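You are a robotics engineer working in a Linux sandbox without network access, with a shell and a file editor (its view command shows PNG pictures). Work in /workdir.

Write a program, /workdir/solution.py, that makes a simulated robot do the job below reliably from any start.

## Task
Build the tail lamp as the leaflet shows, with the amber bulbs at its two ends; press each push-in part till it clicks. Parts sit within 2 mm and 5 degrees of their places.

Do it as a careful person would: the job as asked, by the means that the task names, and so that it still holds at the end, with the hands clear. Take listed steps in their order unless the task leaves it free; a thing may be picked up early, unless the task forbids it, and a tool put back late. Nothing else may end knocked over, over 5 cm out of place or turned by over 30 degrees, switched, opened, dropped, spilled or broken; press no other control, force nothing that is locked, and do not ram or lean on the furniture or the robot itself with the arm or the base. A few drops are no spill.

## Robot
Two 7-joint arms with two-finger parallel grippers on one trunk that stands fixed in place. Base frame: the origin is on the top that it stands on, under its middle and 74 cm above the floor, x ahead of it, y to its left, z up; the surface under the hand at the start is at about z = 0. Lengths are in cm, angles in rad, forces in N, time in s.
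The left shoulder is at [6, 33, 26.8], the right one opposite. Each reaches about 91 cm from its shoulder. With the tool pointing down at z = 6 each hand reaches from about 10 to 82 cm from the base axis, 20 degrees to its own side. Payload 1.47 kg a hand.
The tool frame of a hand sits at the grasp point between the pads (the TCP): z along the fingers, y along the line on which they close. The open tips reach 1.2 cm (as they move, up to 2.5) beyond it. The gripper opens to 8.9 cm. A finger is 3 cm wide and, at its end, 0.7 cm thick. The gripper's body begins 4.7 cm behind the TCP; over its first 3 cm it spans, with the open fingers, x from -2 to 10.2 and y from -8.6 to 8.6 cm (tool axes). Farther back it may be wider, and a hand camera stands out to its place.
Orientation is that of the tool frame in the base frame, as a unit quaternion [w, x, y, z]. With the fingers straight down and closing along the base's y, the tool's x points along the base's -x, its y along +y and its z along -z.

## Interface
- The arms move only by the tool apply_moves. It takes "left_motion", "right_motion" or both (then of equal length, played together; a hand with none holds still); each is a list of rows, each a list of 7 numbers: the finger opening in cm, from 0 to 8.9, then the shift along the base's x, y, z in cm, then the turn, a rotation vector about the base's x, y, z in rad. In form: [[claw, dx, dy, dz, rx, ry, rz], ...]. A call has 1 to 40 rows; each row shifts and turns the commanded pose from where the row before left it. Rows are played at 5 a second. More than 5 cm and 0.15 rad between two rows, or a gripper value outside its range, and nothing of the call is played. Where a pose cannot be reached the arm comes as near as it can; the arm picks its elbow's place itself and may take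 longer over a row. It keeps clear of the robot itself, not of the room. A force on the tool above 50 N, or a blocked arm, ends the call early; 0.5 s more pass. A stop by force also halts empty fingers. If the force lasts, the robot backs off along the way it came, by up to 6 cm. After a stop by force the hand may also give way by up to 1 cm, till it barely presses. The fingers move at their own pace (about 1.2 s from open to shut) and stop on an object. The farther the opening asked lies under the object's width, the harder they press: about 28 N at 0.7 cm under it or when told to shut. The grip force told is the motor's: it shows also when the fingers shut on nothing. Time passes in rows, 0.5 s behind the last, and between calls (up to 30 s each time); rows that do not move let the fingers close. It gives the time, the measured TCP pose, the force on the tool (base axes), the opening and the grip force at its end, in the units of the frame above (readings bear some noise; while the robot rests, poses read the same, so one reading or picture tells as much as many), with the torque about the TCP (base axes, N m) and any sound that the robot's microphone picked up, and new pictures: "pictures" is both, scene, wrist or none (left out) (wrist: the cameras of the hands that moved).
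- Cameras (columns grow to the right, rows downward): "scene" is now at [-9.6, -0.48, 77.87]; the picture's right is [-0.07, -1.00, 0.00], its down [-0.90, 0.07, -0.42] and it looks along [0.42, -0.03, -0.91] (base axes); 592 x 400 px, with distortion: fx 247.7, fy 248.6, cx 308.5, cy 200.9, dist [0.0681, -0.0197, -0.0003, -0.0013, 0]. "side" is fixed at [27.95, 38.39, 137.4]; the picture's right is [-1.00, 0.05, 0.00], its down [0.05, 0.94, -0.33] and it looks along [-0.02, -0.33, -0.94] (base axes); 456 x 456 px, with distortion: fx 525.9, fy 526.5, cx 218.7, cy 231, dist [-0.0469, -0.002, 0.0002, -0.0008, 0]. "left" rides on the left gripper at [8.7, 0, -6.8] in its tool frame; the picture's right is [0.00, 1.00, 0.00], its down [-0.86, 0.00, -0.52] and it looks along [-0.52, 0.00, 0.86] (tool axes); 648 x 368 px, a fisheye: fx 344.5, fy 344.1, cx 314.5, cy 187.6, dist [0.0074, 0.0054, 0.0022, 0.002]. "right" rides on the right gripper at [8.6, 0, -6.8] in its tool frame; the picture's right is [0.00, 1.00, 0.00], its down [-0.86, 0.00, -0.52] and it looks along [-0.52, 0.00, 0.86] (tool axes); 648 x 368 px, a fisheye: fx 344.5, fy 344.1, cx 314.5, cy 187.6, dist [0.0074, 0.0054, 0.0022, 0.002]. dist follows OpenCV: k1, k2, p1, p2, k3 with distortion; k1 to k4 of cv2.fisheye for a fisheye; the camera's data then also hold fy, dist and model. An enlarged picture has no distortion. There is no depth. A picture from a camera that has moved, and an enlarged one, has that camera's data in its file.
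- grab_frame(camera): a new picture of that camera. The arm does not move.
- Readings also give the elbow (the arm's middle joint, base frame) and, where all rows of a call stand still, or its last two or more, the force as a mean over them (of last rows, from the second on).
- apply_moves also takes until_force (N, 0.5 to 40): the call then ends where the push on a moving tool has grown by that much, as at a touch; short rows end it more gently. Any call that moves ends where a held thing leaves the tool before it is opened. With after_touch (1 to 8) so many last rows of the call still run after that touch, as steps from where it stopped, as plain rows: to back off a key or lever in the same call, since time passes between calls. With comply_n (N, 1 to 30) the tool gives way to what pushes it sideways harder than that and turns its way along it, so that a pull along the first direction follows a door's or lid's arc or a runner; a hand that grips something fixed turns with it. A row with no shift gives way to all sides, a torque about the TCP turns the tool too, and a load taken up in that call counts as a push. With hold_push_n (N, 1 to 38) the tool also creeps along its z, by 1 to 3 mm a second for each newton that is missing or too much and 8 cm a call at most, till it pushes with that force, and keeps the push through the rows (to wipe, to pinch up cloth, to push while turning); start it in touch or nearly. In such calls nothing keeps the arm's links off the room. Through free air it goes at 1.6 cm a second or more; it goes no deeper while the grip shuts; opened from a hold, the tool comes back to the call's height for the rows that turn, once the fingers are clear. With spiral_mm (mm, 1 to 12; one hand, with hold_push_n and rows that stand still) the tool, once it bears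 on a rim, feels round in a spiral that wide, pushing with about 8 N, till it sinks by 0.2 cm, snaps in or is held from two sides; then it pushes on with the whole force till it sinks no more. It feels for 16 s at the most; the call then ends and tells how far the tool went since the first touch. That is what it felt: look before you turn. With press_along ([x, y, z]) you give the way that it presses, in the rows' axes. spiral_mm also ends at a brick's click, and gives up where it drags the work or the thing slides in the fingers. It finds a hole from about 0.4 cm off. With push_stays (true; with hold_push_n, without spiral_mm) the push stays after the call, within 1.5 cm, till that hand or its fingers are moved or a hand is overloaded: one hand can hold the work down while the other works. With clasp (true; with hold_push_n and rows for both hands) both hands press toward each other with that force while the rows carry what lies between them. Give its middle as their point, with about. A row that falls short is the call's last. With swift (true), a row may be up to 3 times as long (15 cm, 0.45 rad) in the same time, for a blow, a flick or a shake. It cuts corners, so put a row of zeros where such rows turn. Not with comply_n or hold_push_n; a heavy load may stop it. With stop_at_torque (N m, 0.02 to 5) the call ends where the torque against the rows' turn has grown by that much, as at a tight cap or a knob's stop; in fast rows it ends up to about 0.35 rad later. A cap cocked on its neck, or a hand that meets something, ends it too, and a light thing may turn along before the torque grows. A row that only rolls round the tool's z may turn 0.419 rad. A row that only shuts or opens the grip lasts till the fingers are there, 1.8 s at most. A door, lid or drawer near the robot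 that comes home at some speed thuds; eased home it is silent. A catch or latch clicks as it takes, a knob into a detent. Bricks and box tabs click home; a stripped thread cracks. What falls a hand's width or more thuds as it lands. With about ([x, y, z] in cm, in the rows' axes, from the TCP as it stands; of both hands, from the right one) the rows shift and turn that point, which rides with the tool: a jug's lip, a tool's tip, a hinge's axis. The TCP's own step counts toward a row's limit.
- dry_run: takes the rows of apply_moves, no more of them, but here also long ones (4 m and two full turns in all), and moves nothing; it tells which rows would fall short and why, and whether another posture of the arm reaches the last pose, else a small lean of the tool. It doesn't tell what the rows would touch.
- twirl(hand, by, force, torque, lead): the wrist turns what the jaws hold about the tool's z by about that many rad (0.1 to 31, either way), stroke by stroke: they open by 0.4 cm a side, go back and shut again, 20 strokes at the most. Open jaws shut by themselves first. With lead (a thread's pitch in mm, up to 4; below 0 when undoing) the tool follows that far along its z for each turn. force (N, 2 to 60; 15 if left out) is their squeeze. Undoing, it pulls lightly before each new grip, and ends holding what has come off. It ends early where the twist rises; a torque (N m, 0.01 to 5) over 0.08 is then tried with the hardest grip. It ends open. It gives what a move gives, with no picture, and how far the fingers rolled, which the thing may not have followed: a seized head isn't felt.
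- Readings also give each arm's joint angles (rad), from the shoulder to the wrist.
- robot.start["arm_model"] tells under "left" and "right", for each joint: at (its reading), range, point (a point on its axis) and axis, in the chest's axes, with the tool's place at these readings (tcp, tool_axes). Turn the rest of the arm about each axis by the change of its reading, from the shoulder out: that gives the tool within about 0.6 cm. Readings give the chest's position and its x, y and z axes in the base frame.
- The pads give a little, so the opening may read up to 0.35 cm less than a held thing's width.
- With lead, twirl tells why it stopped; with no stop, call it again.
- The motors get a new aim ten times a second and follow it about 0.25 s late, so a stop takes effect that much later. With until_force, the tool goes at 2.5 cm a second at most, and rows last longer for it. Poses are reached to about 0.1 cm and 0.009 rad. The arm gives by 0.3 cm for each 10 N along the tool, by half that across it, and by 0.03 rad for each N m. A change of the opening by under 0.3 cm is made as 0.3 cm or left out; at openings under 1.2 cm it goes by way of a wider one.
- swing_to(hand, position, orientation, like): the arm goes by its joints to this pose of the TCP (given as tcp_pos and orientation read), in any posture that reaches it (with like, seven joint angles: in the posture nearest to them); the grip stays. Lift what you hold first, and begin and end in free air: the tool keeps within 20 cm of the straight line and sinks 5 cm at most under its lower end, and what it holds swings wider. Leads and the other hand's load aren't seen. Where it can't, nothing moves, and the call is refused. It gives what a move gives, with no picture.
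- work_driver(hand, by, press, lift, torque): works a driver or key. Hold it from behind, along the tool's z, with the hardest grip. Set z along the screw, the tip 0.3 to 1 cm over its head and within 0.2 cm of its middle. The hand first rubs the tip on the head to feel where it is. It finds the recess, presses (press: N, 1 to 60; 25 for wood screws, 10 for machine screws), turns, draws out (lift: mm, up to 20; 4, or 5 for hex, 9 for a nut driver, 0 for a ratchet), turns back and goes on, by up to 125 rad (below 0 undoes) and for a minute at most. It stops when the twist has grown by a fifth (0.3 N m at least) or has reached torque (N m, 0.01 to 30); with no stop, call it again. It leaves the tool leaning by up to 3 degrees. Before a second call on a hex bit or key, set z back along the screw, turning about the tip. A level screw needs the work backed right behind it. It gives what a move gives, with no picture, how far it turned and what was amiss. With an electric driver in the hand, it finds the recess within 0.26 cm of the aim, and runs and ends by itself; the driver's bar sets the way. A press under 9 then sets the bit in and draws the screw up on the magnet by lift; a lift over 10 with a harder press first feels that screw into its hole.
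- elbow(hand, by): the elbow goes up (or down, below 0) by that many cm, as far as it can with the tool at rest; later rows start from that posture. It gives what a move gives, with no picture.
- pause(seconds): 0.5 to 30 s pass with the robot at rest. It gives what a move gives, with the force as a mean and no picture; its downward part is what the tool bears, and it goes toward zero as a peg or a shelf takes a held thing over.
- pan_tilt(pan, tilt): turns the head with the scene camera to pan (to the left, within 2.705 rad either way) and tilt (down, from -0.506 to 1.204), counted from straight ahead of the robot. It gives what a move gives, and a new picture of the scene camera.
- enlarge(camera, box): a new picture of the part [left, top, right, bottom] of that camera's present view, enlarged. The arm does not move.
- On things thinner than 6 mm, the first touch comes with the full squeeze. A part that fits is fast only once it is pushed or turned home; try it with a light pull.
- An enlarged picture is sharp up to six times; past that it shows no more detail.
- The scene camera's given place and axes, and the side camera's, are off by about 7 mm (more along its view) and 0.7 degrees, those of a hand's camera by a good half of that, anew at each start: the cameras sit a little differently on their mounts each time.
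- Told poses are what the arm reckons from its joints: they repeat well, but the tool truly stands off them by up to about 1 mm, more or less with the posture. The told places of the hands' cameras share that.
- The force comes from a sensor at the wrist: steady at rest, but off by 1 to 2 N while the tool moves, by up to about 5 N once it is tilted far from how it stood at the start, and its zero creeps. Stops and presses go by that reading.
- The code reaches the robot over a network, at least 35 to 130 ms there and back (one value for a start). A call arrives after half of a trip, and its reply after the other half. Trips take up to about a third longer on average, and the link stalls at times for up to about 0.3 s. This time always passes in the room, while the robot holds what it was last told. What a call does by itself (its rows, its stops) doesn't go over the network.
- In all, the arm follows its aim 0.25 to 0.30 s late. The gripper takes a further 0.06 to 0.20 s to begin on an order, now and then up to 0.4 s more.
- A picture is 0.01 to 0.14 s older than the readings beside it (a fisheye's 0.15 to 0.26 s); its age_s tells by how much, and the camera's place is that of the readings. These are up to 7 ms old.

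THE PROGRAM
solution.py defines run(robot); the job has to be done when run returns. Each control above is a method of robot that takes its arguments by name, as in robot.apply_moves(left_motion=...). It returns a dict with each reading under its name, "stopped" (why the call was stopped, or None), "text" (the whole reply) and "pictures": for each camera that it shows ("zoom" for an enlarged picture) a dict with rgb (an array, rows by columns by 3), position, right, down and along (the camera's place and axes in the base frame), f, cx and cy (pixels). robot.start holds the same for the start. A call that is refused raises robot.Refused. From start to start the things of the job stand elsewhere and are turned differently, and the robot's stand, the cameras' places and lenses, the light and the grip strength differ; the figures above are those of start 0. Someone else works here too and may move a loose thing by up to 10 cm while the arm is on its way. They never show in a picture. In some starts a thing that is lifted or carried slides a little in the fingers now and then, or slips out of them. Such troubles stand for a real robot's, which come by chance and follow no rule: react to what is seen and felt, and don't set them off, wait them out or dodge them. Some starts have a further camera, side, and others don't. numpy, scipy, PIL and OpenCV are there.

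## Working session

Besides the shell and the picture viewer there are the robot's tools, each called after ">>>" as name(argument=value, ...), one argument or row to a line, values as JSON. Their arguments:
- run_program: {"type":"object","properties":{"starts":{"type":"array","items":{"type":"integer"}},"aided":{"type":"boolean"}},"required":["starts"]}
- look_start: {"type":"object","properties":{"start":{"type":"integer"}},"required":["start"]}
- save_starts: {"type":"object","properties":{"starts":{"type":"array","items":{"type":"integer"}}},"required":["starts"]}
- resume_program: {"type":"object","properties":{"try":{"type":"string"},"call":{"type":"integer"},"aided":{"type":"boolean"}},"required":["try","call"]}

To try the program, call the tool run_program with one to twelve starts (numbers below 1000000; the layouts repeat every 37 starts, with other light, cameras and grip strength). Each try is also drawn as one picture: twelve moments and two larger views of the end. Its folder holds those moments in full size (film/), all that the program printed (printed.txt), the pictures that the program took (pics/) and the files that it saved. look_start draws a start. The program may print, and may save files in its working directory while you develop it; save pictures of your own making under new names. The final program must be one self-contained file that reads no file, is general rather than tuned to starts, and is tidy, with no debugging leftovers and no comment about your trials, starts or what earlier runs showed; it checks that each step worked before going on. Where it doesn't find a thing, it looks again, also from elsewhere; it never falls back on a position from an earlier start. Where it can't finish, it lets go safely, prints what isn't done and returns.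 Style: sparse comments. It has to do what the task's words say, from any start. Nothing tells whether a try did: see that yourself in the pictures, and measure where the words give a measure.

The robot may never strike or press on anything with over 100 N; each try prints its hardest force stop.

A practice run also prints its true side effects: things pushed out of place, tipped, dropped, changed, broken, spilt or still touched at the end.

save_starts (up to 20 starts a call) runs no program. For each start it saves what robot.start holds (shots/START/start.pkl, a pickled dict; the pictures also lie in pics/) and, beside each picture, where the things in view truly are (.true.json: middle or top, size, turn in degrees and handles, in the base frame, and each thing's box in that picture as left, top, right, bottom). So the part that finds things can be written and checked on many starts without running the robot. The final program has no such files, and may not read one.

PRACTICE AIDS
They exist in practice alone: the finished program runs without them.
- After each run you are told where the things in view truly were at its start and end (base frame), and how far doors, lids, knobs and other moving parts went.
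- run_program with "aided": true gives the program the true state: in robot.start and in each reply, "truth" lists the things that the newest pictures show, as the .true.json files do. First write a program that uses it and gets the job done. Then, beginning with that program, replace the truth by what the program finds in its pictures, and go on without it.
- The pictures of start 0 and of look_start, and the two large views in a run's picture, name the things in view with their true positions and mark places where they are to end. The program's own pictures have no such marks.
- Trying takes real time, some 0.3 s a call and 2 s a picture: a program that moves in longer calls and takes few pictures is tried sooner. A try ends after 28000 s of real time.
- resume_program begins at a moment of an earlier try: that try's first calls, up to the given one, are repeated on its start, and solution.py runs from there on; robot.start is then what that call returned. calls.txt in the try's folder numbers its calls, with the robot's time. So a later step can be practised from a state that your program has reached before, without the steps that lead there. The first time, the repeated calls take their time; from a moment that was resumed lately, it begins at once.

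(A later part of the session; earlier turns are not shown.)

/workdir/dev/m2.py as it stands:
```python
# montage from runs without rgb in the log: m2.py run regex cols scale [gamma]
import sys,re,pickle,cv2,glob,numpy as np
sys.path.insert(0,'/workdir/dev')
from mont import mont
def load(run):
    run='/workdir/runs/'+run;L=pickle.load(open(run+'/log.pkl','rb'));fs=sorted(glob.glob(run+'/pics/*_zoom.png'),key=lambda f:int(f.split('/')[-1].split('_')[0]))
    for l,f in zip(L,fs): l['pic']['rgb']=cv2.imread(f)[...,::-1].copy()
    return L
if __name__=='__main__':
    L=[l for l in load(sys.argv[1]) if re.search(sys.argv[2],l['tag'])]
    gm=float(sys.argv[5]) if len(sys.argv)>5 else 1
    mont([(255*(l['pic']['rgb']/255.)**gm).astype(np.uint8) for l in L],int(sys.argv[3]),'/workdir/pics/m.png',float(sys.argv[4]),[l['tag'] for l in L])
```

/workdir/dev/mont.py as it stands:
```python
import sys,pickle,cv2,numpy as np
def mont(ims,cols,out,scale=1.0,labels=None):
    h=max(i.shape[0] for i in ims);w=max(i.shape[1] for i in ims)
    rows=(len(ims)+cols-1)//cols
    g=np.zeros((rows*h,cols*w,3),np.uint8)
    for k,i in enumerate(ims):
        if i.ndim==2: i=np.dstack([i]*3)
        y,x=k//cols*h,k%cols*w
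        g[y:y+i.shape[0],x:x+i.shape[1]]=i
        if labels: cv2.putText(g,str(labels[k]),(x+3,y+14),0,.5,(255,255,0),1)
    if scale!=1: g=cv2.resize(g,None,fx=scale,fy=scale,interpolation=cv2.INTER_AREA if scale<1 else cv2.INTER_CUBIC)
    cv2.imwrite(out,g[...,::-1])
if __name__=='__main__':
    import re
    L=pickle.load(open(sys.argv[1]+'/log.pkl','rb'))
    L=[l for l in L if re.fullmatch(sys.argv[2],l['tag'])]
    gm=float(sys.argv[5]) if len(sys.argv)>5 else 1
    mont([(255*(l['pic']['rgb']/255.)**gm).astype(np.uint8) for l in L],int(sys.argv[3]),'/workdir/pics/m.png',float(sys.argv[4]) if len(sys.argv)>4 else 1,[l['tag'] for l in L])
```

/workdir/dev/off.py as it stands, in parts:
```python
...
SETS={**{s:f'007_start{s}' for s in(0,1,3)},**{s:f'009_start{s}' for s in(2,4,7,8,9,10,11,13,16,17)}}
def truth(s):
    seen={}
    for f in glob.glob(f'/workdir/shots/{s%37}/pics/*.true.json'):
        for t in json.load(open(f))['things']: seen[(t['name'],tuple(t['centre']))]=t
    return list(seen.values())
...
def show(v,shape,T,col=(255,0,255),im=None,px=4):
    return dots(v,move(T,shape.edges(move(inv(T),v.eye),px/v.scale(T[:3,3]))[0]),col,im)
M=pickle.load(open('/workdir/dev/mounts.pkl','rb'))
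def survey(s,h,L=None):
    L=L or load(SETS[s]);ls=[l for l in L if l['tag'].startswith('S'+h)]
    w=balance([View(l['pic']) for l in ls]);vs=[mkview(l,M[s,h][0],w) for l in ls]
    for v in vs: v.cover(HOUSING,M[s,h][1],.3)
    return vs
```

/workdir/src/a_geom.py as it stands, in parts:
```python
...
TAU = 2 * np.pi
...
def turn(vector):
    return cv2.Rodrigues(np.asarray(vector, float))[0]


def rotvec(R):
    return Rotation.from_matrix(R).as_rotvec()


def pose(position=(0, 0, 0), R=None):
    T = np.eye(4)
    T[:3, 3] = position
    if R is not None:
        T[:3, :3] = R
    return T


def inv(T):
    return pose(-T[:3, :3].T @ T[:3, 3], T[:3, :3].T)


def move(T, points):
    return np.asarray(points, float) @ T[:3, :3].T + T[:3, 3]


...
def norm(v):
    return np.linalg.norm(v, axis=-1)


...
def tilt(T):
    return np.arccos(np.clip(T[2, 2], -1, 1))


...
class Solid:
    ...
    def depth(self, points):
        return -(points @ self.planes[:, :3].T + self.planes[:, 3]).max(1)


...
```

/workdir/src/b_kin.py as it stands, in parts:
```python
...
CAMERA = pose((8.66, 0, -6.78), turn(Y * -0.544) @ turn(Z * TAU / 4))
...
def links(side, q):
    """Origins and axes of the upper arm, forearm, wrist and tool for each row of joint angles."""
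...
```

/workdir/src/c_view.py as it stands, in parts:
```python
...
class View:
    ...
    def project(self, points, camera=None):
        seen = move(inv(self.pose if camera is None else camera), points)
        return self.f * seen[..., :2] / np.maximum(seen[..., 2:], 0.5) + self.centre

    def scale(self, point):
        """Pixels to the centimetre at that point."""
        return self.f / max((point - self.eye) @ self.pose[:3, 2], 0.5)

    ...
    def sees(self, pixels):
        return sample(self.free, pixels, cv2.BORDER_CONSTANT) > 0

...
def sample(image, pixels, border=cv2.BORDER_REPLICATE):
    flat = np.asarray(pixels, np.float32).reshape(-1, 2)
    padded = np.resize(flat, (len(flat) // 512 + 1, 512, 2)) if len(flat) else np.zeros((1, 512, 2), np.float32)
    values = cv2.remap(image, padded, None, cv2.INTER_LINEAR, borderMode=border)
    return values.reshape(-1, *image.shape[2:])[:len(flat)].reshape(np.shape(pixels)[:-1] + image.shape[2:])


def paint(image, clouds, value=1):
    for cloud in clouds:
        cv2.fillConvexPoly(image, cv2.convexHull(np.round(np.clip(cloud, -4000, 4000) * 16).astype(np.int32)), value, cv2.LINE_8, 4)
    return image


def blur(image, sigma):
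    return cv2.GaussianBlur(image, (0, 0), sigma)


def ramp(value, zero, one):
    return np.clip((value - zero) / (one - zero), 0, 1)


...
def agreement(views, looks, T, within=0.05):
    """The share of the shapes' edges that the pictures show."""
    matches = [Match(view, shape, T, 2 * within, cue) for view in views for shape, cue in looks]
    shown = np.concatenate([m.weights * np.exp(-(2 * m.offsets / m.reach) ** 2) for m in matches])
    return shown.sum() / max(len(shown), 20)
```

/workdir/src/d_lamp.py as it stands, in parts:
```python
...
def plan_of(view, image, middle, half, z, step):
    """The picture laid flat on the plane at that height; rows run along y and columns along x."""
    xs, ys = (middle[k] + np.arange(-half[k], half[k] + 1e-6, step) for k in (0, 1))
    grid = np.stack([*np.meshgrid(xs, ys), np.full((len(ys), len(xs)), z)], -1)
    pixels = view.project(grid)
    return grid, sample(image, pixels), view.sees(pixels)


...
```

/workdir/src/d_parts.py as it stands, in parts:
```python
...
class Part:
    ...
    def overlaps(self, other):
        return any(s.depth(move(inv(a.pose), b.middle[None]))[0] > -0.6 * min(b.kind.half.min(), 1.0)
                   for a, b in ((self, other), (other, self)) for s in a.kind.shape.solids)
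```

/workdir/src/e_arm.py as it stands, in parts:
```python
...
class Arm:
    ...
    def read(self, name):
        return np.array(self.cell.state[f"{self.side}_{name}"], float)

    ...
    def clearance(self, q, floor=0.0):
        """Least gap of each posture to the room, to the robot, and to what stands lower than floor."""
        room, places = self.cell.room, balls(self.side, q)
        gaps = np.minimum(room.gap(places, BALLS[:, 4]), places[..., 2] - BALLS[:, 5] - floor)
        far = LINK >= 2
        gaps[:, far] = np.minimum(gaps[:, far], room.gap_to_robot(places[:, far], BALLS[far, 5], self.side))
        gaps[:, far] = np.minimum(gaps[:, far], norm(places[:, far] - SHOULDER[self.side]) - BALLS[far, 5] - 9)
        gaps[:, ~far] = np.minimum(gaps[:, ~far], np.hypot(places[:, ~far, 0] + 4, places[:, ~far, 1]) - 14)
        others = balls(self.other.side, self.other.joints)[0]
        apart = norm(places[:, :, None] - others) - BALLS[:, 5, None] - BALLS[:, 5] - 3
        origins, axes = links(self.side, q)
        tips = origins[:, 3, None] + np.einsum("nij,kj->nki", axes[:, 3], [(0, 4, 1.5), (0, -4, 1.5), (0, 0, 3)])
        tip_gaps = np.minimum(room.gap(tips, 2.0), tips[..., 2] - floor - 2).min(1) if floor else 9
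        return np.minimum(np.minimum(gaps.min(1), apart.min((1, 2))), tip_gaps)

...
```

View /workdir/pics/m.png

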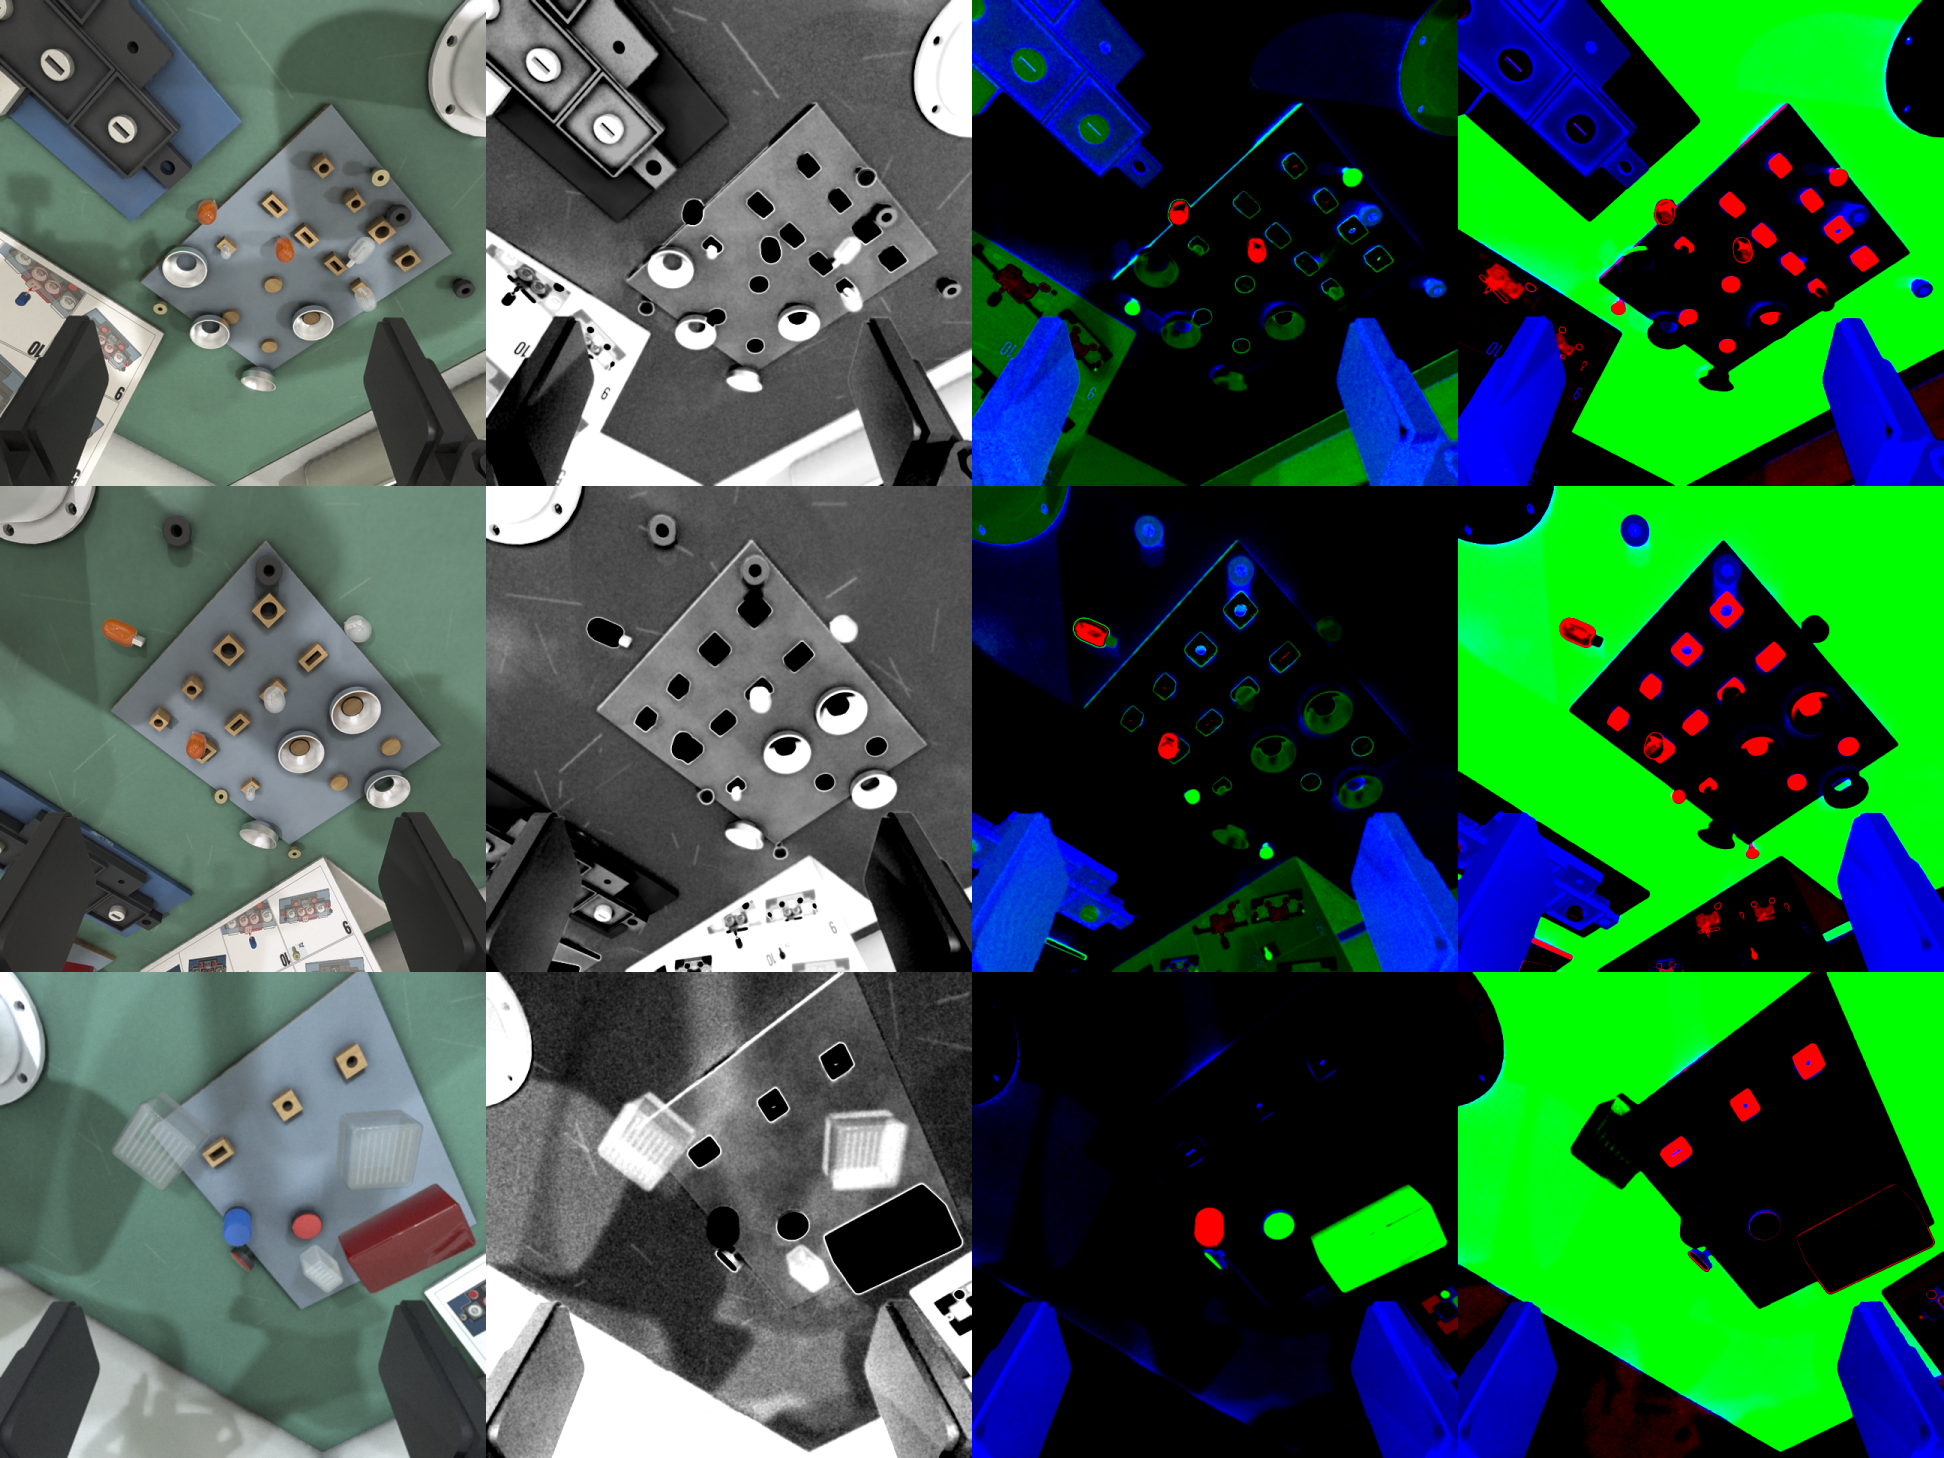

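```bash
cd /workdir; cat > src/d_find.py <<'E'


# ---------------------------------------------------------------- finding parts

def attitudes(kind):
    """Turns that sample every way in which the kind can lie."""
    found = []
    for slope in np.radians((0, 20, 40, 60, 76, 90, 110, 135, 160, 180) if kind.round else (0, 14, 35, 62, 90)):
        n = max(1, int((20 if kind.round else 18) * np.sin(slope) ** 0.7))
        for bearing in np.arange(n) * TAU / n:
            lean = turn(slope * np.array([np.cos(bearing), np.sin(bearing), 0]))
            yaws = [0] if kind.round else np.arange(12) * TAU / 24
            found += [lean @ turn(Z * yaw) for yaw in yaws]
    return np.array(found)


def blobs(views, kind, middle, half, count, top=4.4):
    """Places at which the views agree on a patch of the kind's colour and size."""
    size = min(kind.half.mean(), 2.5)
    step, found = max(0.2, size / 5), []
    for z in np.arange(0.5 * size, top, max(0.5, size / 2)):
        shown = []
        for view in views:
            plans = [plan_of(view, view.map(cue), middle, half, z, step) for _, cue in kind.colours]
            grid, _, seen = plans[0]
            plan, weight = np.max([p[1] for p in plans], axis=0) * seen, seen.astype(np.float32)
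            inner, outer = (blur(plan, s * size / step) / (blur(weight, s * size / step) + 0.02) for s in (0.45, 1.3))
            shown.append(np.where(seen, np.sqrt(np.maximum(inner - outer, 0)), np.nan))
        score = (np.nansum(shown, 0) / (np.isfinite(shown).sum(0) + 0.7)).astype(np.float32)
        peaks = (score >= cv2.dilate(score, np.ones((5, 5)))) & (score > 0.1)
        found += zip(score[peaks], map(tuple, grid[peaks]))
    places = []
    for _, place in sorted(found, reverse=True):
        if len(places) < count and all(norm(np.subtract(place, p) * (1, 1, 0.4)) > 1.1 * size + 0.3 for p in places):
            places.append(place)
    return np.array(places).reshape(-1, 3)


def band(images):
    n = images.shape[-1]
    fine, wide = (np.exp(-0.5 * (np.subtract.outer(np.arange(n), np.arange(n)) / s) ** 2, dtype=np.float32) for s in (0.9, 3.0))
    fine, wide = fine / fine.sum(1, keepdims=True), wide / wide.sum(1, keepdims=True)
    return fine @ images @ fine.T - wide @ images @ wide.T


def likeness(view, kind, turns, place, offsets):
    """How well the view's colours match the kind, for each turn of it and each offset of its middle from place."""
    size, slack, fill = 40, 10, 13
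    zoom = fill / kind.shape.radius / view.scale(place)
    origin = view.project(place)
    ticks = (np.arange(size + 2 * slack) - (size - 1) / 2 - slack) / zoom
    pixels = origin + np.stack(np.meshgrid(ticks, ticks), -1)
    seen = view.sees(pixels).astype(np.float32)
    share = seen[20:-20, 20:-20].mean()
    if share < 0.5:
        return 0, 0
    match, energy = 0, 1e-6
    for shape, cue in kind.colours:
        patch = sample(blur(view.map(cue), 0.4 / zoom) if zoom < 0.7 else view.map(cue), pixels)
        patch = band(np.where(seen > 0, patch, np.median(patch[seen > 0]))) * seen
        masks = np.zeros((len(turns), size, size), np.uint8)
        spots = [place + np.einsum("nij,kj->nki", turns, s.corners - kind.shape.middle) for s in shape.solids]
        clouds = [(view.project(p) - origin) * zoom * 0.97 + (size - 1) / 2 for p in spots]
        far = np.argsort([-norm(p.mean(1) - view.eye) for p in spots], axis=0)
        for n, mask in enumerate(masks):
            for k in far[:, n]:
                paint(mask, [clouds[k][n]], int(shape.solids[k].drawn))
        masks = band(masks.astype(np.float32)).reshape(len(turns), -1)
        windows = np.lib.stride_tricks.sliding_window_view(patch, (size, size)).reshape(-1, size * size)
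        match, energy = match + masks @ windows.T, energy + (masks ** 2).sum(1)
    i, j = np.round((view.project(place + offsets) - origin) * zoom).astype(int).clip(-slack, slack).T + slack
    return (match / np.sqrt(energy * np.median(energy))[:, None])[:, j * (2 * slack + 1) + i], share


def guesses(views, kind, place, count):
    """The likeliest poses of a part of this kind near that place."""
    turns, r = attitudes(kind), kind.shape.radius
    steps = np.linspace(-0.54, 0.54, 13) * r
    offsets = np.stack(np.meshgrid(steps, steps, steps[::2] * 1.3), -1).reshape(-1, 3)
    found = [likeness(view, kind, turns, place, offsets) for view in views]
    if sum(share for _, share in found) < min(1.5, 0.7 * len(views)):
        return []
    score = sum(np.tanh(1.3 * s) for s, _ in found) / (sum(share for _, share in found) + 0.3)
    bottom = (turns[:, 2] @ (kind.shape.corners - kind.shape.middle).T).min(1)[:, None] + place[2] + offsets[:, 2]
    score = score * ramp(bottom, -0.5 - 0.2 * r, -0.2) * (1 + 0.02 * turns[:, 2, 2:])
    chosen = []
    for n in np.argsort(-score.max(1)):
        if all(turns[n, :, 2] @ T[:3, 2] < 0.85 for _, T in chosen):
            chosen.append((score[n].max(), pose(place + offsets[score[n].argmax()] - turns[n] @ kind.shape.middle, turns[n])))
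            if len(chosen) == count:
                break
    return [(s, T) for s, T in chosen if s > 0.75 * chosen[0][0]]


def coarseness(views, T):
    """The width of a pixel at the part, in cm."""
    return 1 / np.mean([view.scale(T[:3, 3]) for view in views])


def settle(views, kind, T, rough=True):
    """Fits a part to the views, and tells how well its outline shows there."""
    r, pixel = kind.shape.radius, coarseness(views, T)
    spin = 1e-4 if kind.round else 0.2
    if rough:
        T = fit(views, kind.colours, T, (0.3 * r,) * 3 + (0.25, 0.25, spin), (0.14 * r + 2 * pixel, 0.08 * r + 2 * pixel, 0.04 * r + 2 * pixel))
    looks = kind.colours + [(kind.shape, None)]
    T = fit(views, looks, T, (0.2, 0.2, 0.2, 0.1, 0.1, spin / 2), (0.06 + 1.5 * pixel, 0.03 + 1.5 * pixel))
    sunk = ramp(move(T, kind.shape.corners)[:, 2].min(), -0.7, -0.3)
    return Part(kind, T, sunk * agreement(views, looks, T, 0.04 + pixel))


def best_twin(views, part):
    """Of the poses with one outline, takes the one at which the ribs, the wedge or the blades show."""
    kind, within = part.kind, 0.02 + coarseness(views, part.pose)
    poses = [part.pose @ twin for twin in kind.twins]
    if not kind.round:
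        poses = [fit(views, kind.colours, T, (0.2, 0.2, 0.2, 0.03, 0.03, 0.03), (0.3, 0.15)) for T in poses]
        poses = [fit(views, kind.colours + kind.marks, T, (0.1, 0.1, 0.1, 0.02, 0.02, 0.02), (0.15, 0.1)) for T in poses]
    scores = np.array([sum(agreement(views, [mark], T, within) for mark in kind.marks) for T in poses])
    if kind.round:
        scores = np.convolve(np.r_[scores[-1], scores, scores[0]], (0.25, 0.5, 0.25), "valid")
    else:
        scores += [0.04 * T[2, 2] for T in poses]
    part.pose, part.scores = poses[scores.argmax()], scores
    return scores.max() - np.median(scores)


def find(views, kind, places, known):
    """Parts of this kind at these places that are none of the known ones, the clearest first."""
    starts = [g for place in places for g in guesses(views, kind, place, 3)]
    best = max([s for s, _ in starts], default=0)
    parts = []
    for s, T in starts:
        if s > max(0.4 * best, 0.08) and not any(Part(kind, T).overlaps(other) for other in known):
            parts.append(settle(views, kind, T))
            parts[-1].raw = (s, parts[-1].score)
            parts[-1].score *= np.sqrt(s)
    found = []
    for part in sorted(parts, key=lambda p: -p.score):
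        if not any(part.overlaps(other) for other in known + found):
            found.append(part)
    return found
E
cat > dev/t_find.py <<'E'
exec(open('/workdir/dev/off.py').read())
NAMES={'small plate bulb':'small bulb','small plate lens':'small lens'}
sets=[int(a) for a in sys.argv[2].split(',')] if len(sys.argv)>2 else list(SETS)
out={}
for s in sets:
    L=load(SETS[s]);tr=truth(s)
    for h in sys.argv[1]:
        vs=survey(s,h,L);known=[];H=M[s,h][1];t0=time.time();txt=[]
        for k in PLAINEST_FIRST:
            if k.side[0]!=h: continue
            n=len(k.seats)
            P=blobs(vs,k,(33,31 if h=='l' else -28),(25,26),n+14)
            P=[p for p in P if np.hypot(p[0]-6,abs(p[1])-33)>7 and p[0]<57 and -52<p[1]<57 and not any(s_.depth(move(inv(o.pose),p[None]))[0]>-.2 for o in known for s_ in o.kind.shape.solids)][:n+3]
            F=find(vs,k,P,known);known+=F[:n]
            T=[t for t in tr if NAMES.get(t['name'],t['name'])==k.name]
            w=''
            for i,f in enumerate(F[:n+1]):
                if i<n and not k.round: best_twin(vs,f)
                w+=(' | ' if i==n else ' ')+f'{f.raw[0]*100:.0f}/{f.raw[1]*100:.0f}'
                if T and i<n:
                    t=min(T,key=lambda t:norm(f.middle-t['centre']));d=norm(f.middle-t['centre']);e=np.degrees(tilt(f.pose))-t['tilt']
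                    if d>.35 or abs(e)>12: w+=f'[!d{d:.1f} t{e:+.0f}/{t["tilt"]}]'
                elif i<n: w+=f'(t{np.degrees(tilt(f.pose)):.0f})'
            if len(F)<n: w+=' MISSING'
            txt.append(k.name.split()[0][:5]+k.name.split()[-1][0]+w)
        print(s,h,f'{time.time()-t0:.0f}s','; '.join(txt),flush=True)
        pickle.dump([(p.kind.name,p.pose) for p in known],open(f'/tmp/found_{s}{h}.pkl','wb'))
E
(OMP_NUM_THREADS=1 python dev/t_find.py l 0,2,4,10 > /tmp/a.txt 2>&1 &  OMP_NUM_THREADS=1 python dev/t_find.py r 0,2,4,10 > /tmp/b.txt 2>&1; wait); cat /tmp/a.txt /tmp/b.txt
```

```text
0 l 7s amberb 70/75 64/66; reflec 65/74 62/65 52/69 29/30[!d11.8 t+91/0] | 27/25; steelc 67/77 62/65[!d0.3 t+18/0]; grommg 34/47(t67) 34/47(t83) | 20/40; clearb 52/85 50/82 | 25/31; smallb 54/72 | 38/41
2 l 9s amberb 69/71 62/64; reflec 58/70 63/64[!d0.4 t+9/0] 64/64[!d0.5 t+10/0] 48/66 | 38/37; steelc 61/77 61/76 | 53/55; grommg 35/52(t67) 40/47(t66) | 30/45; clearb 48/84 40/87 | 27/27; smallb 51/74
4 l 8s amberb 68/78 58/64; reflec 68/68 61/71 51/73 41/61[!d25.1 t+142/0] | 36/58; steelc 68/88 61/68; grommg 36/51(t144) 36/47(t159) | 22/35; clearb 52/90 47/91 | 29/33; smallb 51/76 | 29/45
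10 l 8s amberb 69/71 61/67; reflec 67/66 58/68 61/65 27/36[!d10.8 t+89/0] | 31/32; steelc 66/72 66/71 | 53/48; grommg 39/57(t179) 35/46(t135) | 22/42; clearb 46/76 31/26[!d29.8 t+86/0] | 29/26; smallb 53/79
0 r 9s redl 71/64; relayr 67/75(t1); roundr 69/68(t3) 49/73(t53) | 34/40; indicl 46/78 37/39[!d23.3 t+86/0] | 46/34; smalll 42/81 | 35/39
2 r 8s redl 71/68; relayr 65/70(t90) | 27/24; roundr 50/68(t53) 70/57(t3); indicl 46/70 40/69 | 41/47; smalll 51/76 | 34/48
4 r 9s redl 67/63; relayr 55/65(t1); roundr 70/57(t6) 67/53(t6); indicl 50/65 46/67 | 48/31; smalll 52/70 | 40/36
10 r 10s redl 68/67; relayr 59/64(t92) | 26/28; roundr 69/70(t36) 72/66(t4) | 34/39; indicl 53/71 46/73 | 41/42; smalll 44/78 | 38/41
```

```bash
cd /workdir; cat > dev/v_find.py <<'E'
exec(open('/workdir/dev/off.py').read())
K={k.name:k for k in LEAFLET_ORDER}
ims=[];lab=[]
for a in sys.argv[1].split(','):
    s,h=int(a[:-1]),a[-1];vs=survey(s,h);F=pickle.load(open(f'/tmp/found_{s}{h}.pkl','rb'))
    for v in [vs[int(c)] for c in sys.argv[2]]:
        im=v.rgb.copy()
        for n,T in F: show(v,K[n].shape,T,im=im,px=5)
        if len(sys.argv)>3:
            k=K[sys.argv[3]]
            for i,p in enumerate(blobs(vs,k,(33,31 if h=='l' else -28),(25,26),16)): cv2.putText(im,str(i),tuple(v.project(p).astype(int)),0,.45,(255,255,0),1)
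        ims.append(im);lab.append(a)
mont(ims,3,'pics/m.png',1,lab)
E
python dev/v_find.py 0l,4l,10l 13 'reflector cup'
```

```text
(no output)
```

View /workdir/pics/m.png

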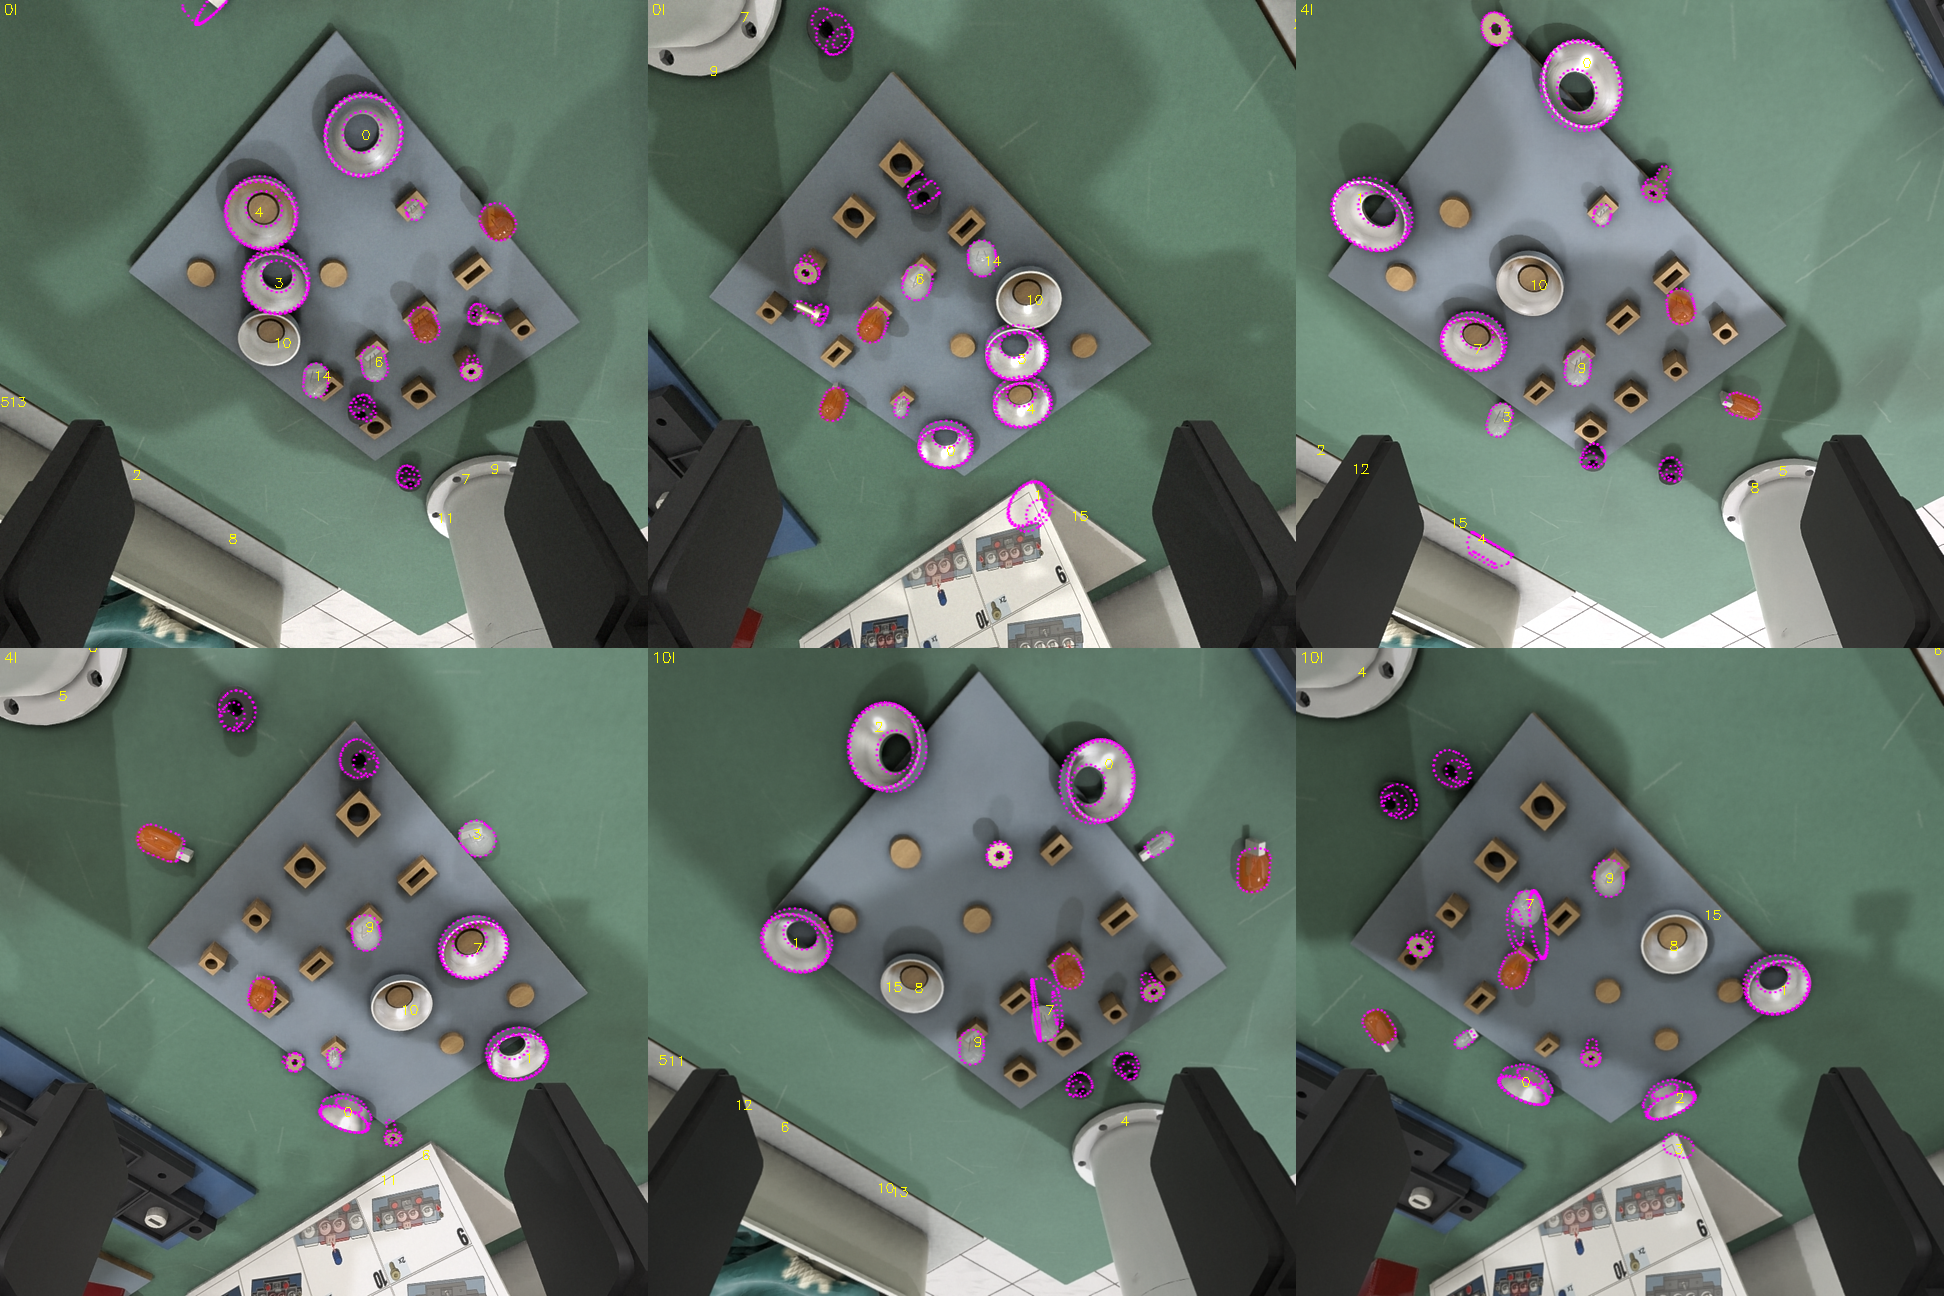

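```bash
cd /workdir; cat > dev/t.py <<'E'
exec(open('/workdir/dev/off.py').read())
for run in('007_start0','009_start4','009_start9','014_start9','011_start9','008_start12'):
    L=pickle.load(open('runs/'+run+'/log.pkl','rb'))
    for h in('left','right'):
        A=[];b=[];Rs=[];D=[]
        for l in L:
            if l['cam']!=h: continue
            w,x,y,z=l['state'][h+'_orientation'];R=Rotation.from_quat([x,y,z,w]).as_matrix();p=l['pic']
            A.append(np.c_[R,np.eye(3)]);b.append(np.array(p['position'])-l['state'][h+'_tcp_pos'])
            Rs.append(rotvec(CAMERA[:3,:3].T@R.T@np.c_[p['right'],p['down'],p['along']]))
            o,ax=links(h,np.array(l['state'][h+'_joint angles']));D.append(o[0,3]-l['state'][h+'_tcp_pos'])
        if len(A)<3: continue
        A=np.vstack(A+[np.c_[np.zeros((3,3)),np.eye(3)]*.02]);b=np.concatenate(b+[np.zeros(3)]);x=np.linalg.lstsq(A,b,rcond=None)[0]
        print(run,h,x,'res',(A@x-b).std().round(3),'rot',np.mean(Rs,0),np.std(Rs,0).max().round(4),'fk',np.mean(D,0),np.std(D,0).max().round(3))
E
python dev/t.py
```

```text
007_start0 left [ 8.668  0.006 -6.541  0.015 -0.086  0.096] res 0.016 rot [ 0. -0.  0.] 0.0007 fk [-0.001  0.011 -0.006] 0.037
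007_start0 right [ 8.663 -0.003 -6.692  0.048 -0.082  0.077] res 0.014 rot [-0. -0.  0.] 0.0008 fk [0.003 0.002 0.016] 0.028
009_start4 left [ 8.655 -0.003 -6.956  0.045  0.032 -0.271] res 0.011 rot [ 0. -0.  0.] 0.0013 fk [-0.004  0.005  0.   ] 0.041
009_start4 right [ 8.662  0.001 -6.853  0.039  0.074 -0.096] res 0.013 rot [ 0.    -0.001  0.   ] 0.0011 fk [0.004 0.001 0.001] 0.043
009_start9 left [ 8.701 -0.001 -6.056  0.047  0.066  0.581] res 0.015 rot [ 0. -0.  0.] 0.0014 fk [-0.003  0.006 -0.008] 0.03
009_start9 right [ 8.648  0.003 -5.871  0.019  0.077  0.903] res 0.018 rot [ 0.001  0.    -0.   ] 0.0015 fk [-0.008  0.006  0.013] 0.033
014_start9 left [ 8.721 -0.005 -6.754  0.049  0.039 -0.118] res 0.014 rot [ 0.001  0.001 -0.   ] 0.0012 fk [ 0.     0.008 -0.   ] 0.03
014_start9 right [ 8.658  0.006 -6.79   0.024  0.087 -0.03 ] res 0.014 rot [ 0.001 -0.     0.   ] 0.0014 fk [ 0.024 -0.011  0.005] 0.039
011_start9 left [ 8.705  0.005 -7.095  0.033  0.054 -0.462] res 0.014 rot [0.001 0.    0.   ] 0.0017 fk [-0.009 -0.004 -0.   ] 0.04
011_start9 right [ 8.663  0.004 -6.753  0.033  0.07  -0.003] res 0.006 rot [-0.001  0.    -0.   ] 0.0009 fk [ 0.019 -0.004  0.012] 0.044
008_start12 left [ 8.654  0.005 -6.521 -0.017 -0.073  0.122] res 0.015 rot [ 0.  0. -0.] 0.0009 fk [ 0.011 -0.004  0.003] 0.039
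008_start12 right [ 8.659  0.007 -6.17   0.016 -0.104  0.588] res 0.016 rot [0. 0. 0.] 0.0014 fk [-0.027 -0.002 -0.006] 0.028
```

```bash
cd /workdir; cat dev/e6.py | tail -42; grep -v '^ ' runs/014_start9/out.txt 2>/dev/null | cut -c1-260 | tail -32
```

```text
    MT=pickle.load(open('/workdir/dev/mounts.pkl','rb'))
    def exact(a,T):
        for k in range(3):
            e=difference(a.tool,T)
            if norm(e[:3])<.025 and k: break
            a.rows(a.steps(T)+[np.zeros(6)]*2)
        print('   exact',k,T[:3,3]-a.tool[:3,3])
    try:
        for a in sorted(c.arms.values(),key=lambda a:-a.sign*a.tool[1,3]): a.park()
        jobs=[('grommet',(24.43,53.5,0),0,1.85,2.1,.6,(14.4,0,1.3),.7),('collar',(33.87,31.55,.9),0,2.2,1.6,.4,(14.4,0,1.4),1.57),('bulb',(32.5,42.4,.9),147,3.7,2,1.3,(9.36,0,2.9),0),('sbulb',(38.7,24.4,0),29,2.4,1.1,.7,(0,-5.34,2.9),0),
              ('cup',(45.8,26.1,.9),0,1.8,4.8,.5,(-9.36,0,2.8),1.57),('refl',(19,-24.08,.9),0,1.9,3.1,.7,(5.84,-5.34,1.8),.6),('relay',(30.55,-28.5,.9),0,4.3,2.8,1.5,(0,5.54,2.2),1.57),('slens',(32.4,-36.3,.9),10,3.2,4.2,1.2,(0,-5.34,2.85),1.57),('ilens',(33.6,-19.6,.9),-93,4.5,5.8,1.5,(9.36,0,2.85),0)]
        for name,at,yaw,hgt,w,deep,to,az in jobs[5:]+[jobs[0]]:
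            a=c.arms['left' if at[1]>0 else 'right'];b=a.other;H=MT[9,a.side[0]][1];b.park()
            P=pose(at,turn(Z*np.radians(yaw)));best=None
            for f,th in [(f,th) for f in(0,np.pi) for th in((0,) if name!='refl' else(.45,-.45))]:
                g=pose((0,0,hgt-deep+(.3 if th else 0)),turn(Z*(az+f))@DOWN@turn(Y*th))@pose((0,0,-tip(w)));T=P@g;q,cost=a.posture(shifted(T,Z*8),T)
                if best is None or cost<best[0]: best=(cost,g,T,q)
            _,g,T,q=best;print('==',name)
            a.grip(w+1.);a.swing(shifted(T,Z*8),q);exact(a,shifted(T,Z*2.5));a.slide(T,until_force=6);c.say(a,'down')
            a.grip(w-(.35 if name=='grommet' else 1));c.say(a,'grip');a.slide(shifted(T,Z*8))
            for k,yw in enumerate((1.57,0)):
                Ts=[pose((36,5*a.sign,28),turn(Z*(yw+f-az)))@pose(R=g[:3,:3]) for f in(0,np.pi)];a.swing(min(Ts,key=lambda T:a.posture(T)[1]));m=move(a.tool@inv(g),(0,0,hgt/2))
                if k==0:
                    d=np.array([0,a.sign,0.]);cs=[pose(m-d*24,np.c_[np.cross(-Z,d),-Z,d]@turn(Z*r))@inv(CAMERA) for r in np.arange(8)*TAU/8]
                    b.swing(min(cs,key=lambda T:b.posture(T)[1]))
                c.call('pause',seconds=.5);c.zoom(b,f'{name} side{k}',m,max(hgt,w)*.6+.8);c.log[-1]['held']=a.tool@inv(g)
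            c.zoom(a,f'{name} own',m,4);c.log[-1]['held']=a.tool@inv(g);b.park()
            Us=[H@pose(to,turn(Z*f))@g for f in((0,np.pi) if name not in('grommet','collar','refl') else (-az+(name=='refl')*1.571,np.pi-az+(name=='refl')*1.571))];U=min(Us,key=lambda U:a.posture(shifted(U,Z*8),U)[1])
            a.swing(shifted(U,Z*8),a.posture(shifted(U,Z*8),U)[0]);exact(a,shifted(U,Z*2.3));c.zoom(a,name+' hover',a.tool[:3,3]-Z*3,4.5);print('goal',U[:3,3])
            a.rows([[0,0,-.1,0,0,0]]*32,until_force=3);c.say(a,'touch')
            if a.tool[2,3]>U[2,3]+.6: a.rows([np.zeros(6)]*4,hold_push_n=8,spiral_mm=3);c.say(a,'spiral');print(c.last['text'][-600:])
            for F in(8,14,20,26,32) if name!='grommet' else(3,):
                if name=='cup' or c.last.get('heard'): break
                a.rows([np.zeros(6)]*5,hold_push_n=F,comply_n=2);c.say(a,f'push{F}')
            a.grip(w+.8);c.say(a,'open');a.slide(shifted(a.tool,Z*3));c.zoom(a,name+' after',move(H,to)+Z,4.5)
            if name=='grommet':
                a.grip(0);a.rows([[0,0,-.1,0,0,0]]*32,until_force=3);c.say(a,'touch2')
                for F in(8,14,20,26):
                    a.rows([np.zeros(6)]*5,hold_push_n=F,comply_n=2);c.say(a,f'press{F}')
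                a.slide(shifted(a.tool,Z*3));a.grip(3);c.zoom(a,name+' after2',move(H,to)+Z,4.5)
            a.rise(13)
    finally: pickle.dump(c.log,open('log.pkl','wb'));sys.stdout.flush()
123 touch [34.74 -5.24  8.39] F [-0.4 -0.3  0.3] w 5.8 25.1 {'stopped': "stopped in row 21 (right hand): the force on the tool changed by as much as was asked; the commanded pose now lies on the row's line, as far along as "}
124 push8 [34.74 -5.22  8.07] F [-1.5 -1.5  6.4] w 5.8 25.1 {}
125 push14 [34.72 -5.24  8.06] F [-0.5 -0.7 11.4] w 5.8 24.8 {}
126 push20 [34.72 -5.29  7.96] F [-1.6 -2.2 19.3] w 5.8 25.6 {'heard': 'snap'}
127 open [34.72 -5.29  7.96] F [-0.6 -0.4  0.5] w 6.6 0.0 {}
== grommet
138 down [24.35 53.56  3.78] F [-0.6 -0.2  0.3] w 3.17 0.1 {}
139 grip [24.36 53.55  3.78] F [-0.4 -0.1  0.3] w 1.96 7.9 {}
goal [ 34.82 -10.26   5.06]
155 touch [ 34.86 -10.3    6.02] F [-0.3 -0.1  0.2] w 1.92 7.8 {'stopped': "stopped in row 16 (left hand): the force on the tool changed by as much as was asked; the commanded pose now lies on the row's line, as far along as t"}
156 spiral [ 34.74 -10.32   5.14] F [ 0.5 -0.3  5.7] w 2.04 10.5 {'the left tool went since the first touch': '[-0.08, 0.02, -0.21]'}
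cp_pos: [33.03, -27.99, 30.0]
right_orientation: [0.0, 0.708, -0.707, -0.002]
right_force: [-0.4, 0.1, 0.0]
right_mean force: [-0.34, 0.07, 0.14]
right_ft_torque: [-0.01, -0.07, 0.01]
right_gripper_width: 6.6
right_grip_force: 0.1
right_joint angles: [-0.176, -0.738, 0.253, 2.433, 0.173, 1.435, 1.559]
right_elbow: [-9.51, -28.9, 51.91]
left joints allow a turn about the tool's z of: [6.283, -1.047]
the left tool went since the first touch: [-0.08, 0.02, -0.21]
chest position: [-0.0, 0.0, 26.8]
chest axes: [[1.0, 0.0, 0.0001], [0.0, 1.0, 0.0], [-0.0001, 0.0, 1.0]]
head pan, tilt: [0.087, 1.063]
157 push3 [ 34.75 -10.29   5.14] F [-0.4 -0.1  4.6] w 2.04 10.5 {}
158 open [ 34.76 -10.28   5.14] F [-0.4 -0.1 -0.2] w 2.88 0.1 {}
162 touch2 [ 34.61 -10.17   5.84] F [-0.6 -0.1  0.2] w 0.0 23.1 {'stopped': "stopped in row 22 (left hand): the force on the tool changed by as much as was asked; the commanded pose now lies on the row's line, as far along as t"}
163 press8 [ 34.65 -10.22   5.83] F [-0.7 -0.2  5.7] w 0.0 22.4 {}
164 press14 [ 34.64 -10.22   5.82] F [-1.2  1.7 12.2] w 0.0 22.4 {}
165 press20 [ 34.63 -10.21   5.8 ] F [-1.8  2.  19.4] w 0.0 22.1 {}
166 press26 [ 34.6  -10.2    5.71] F [-0.7  0.1 23. ] w 0.0 22.2 {'heard': 'snap'}
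```

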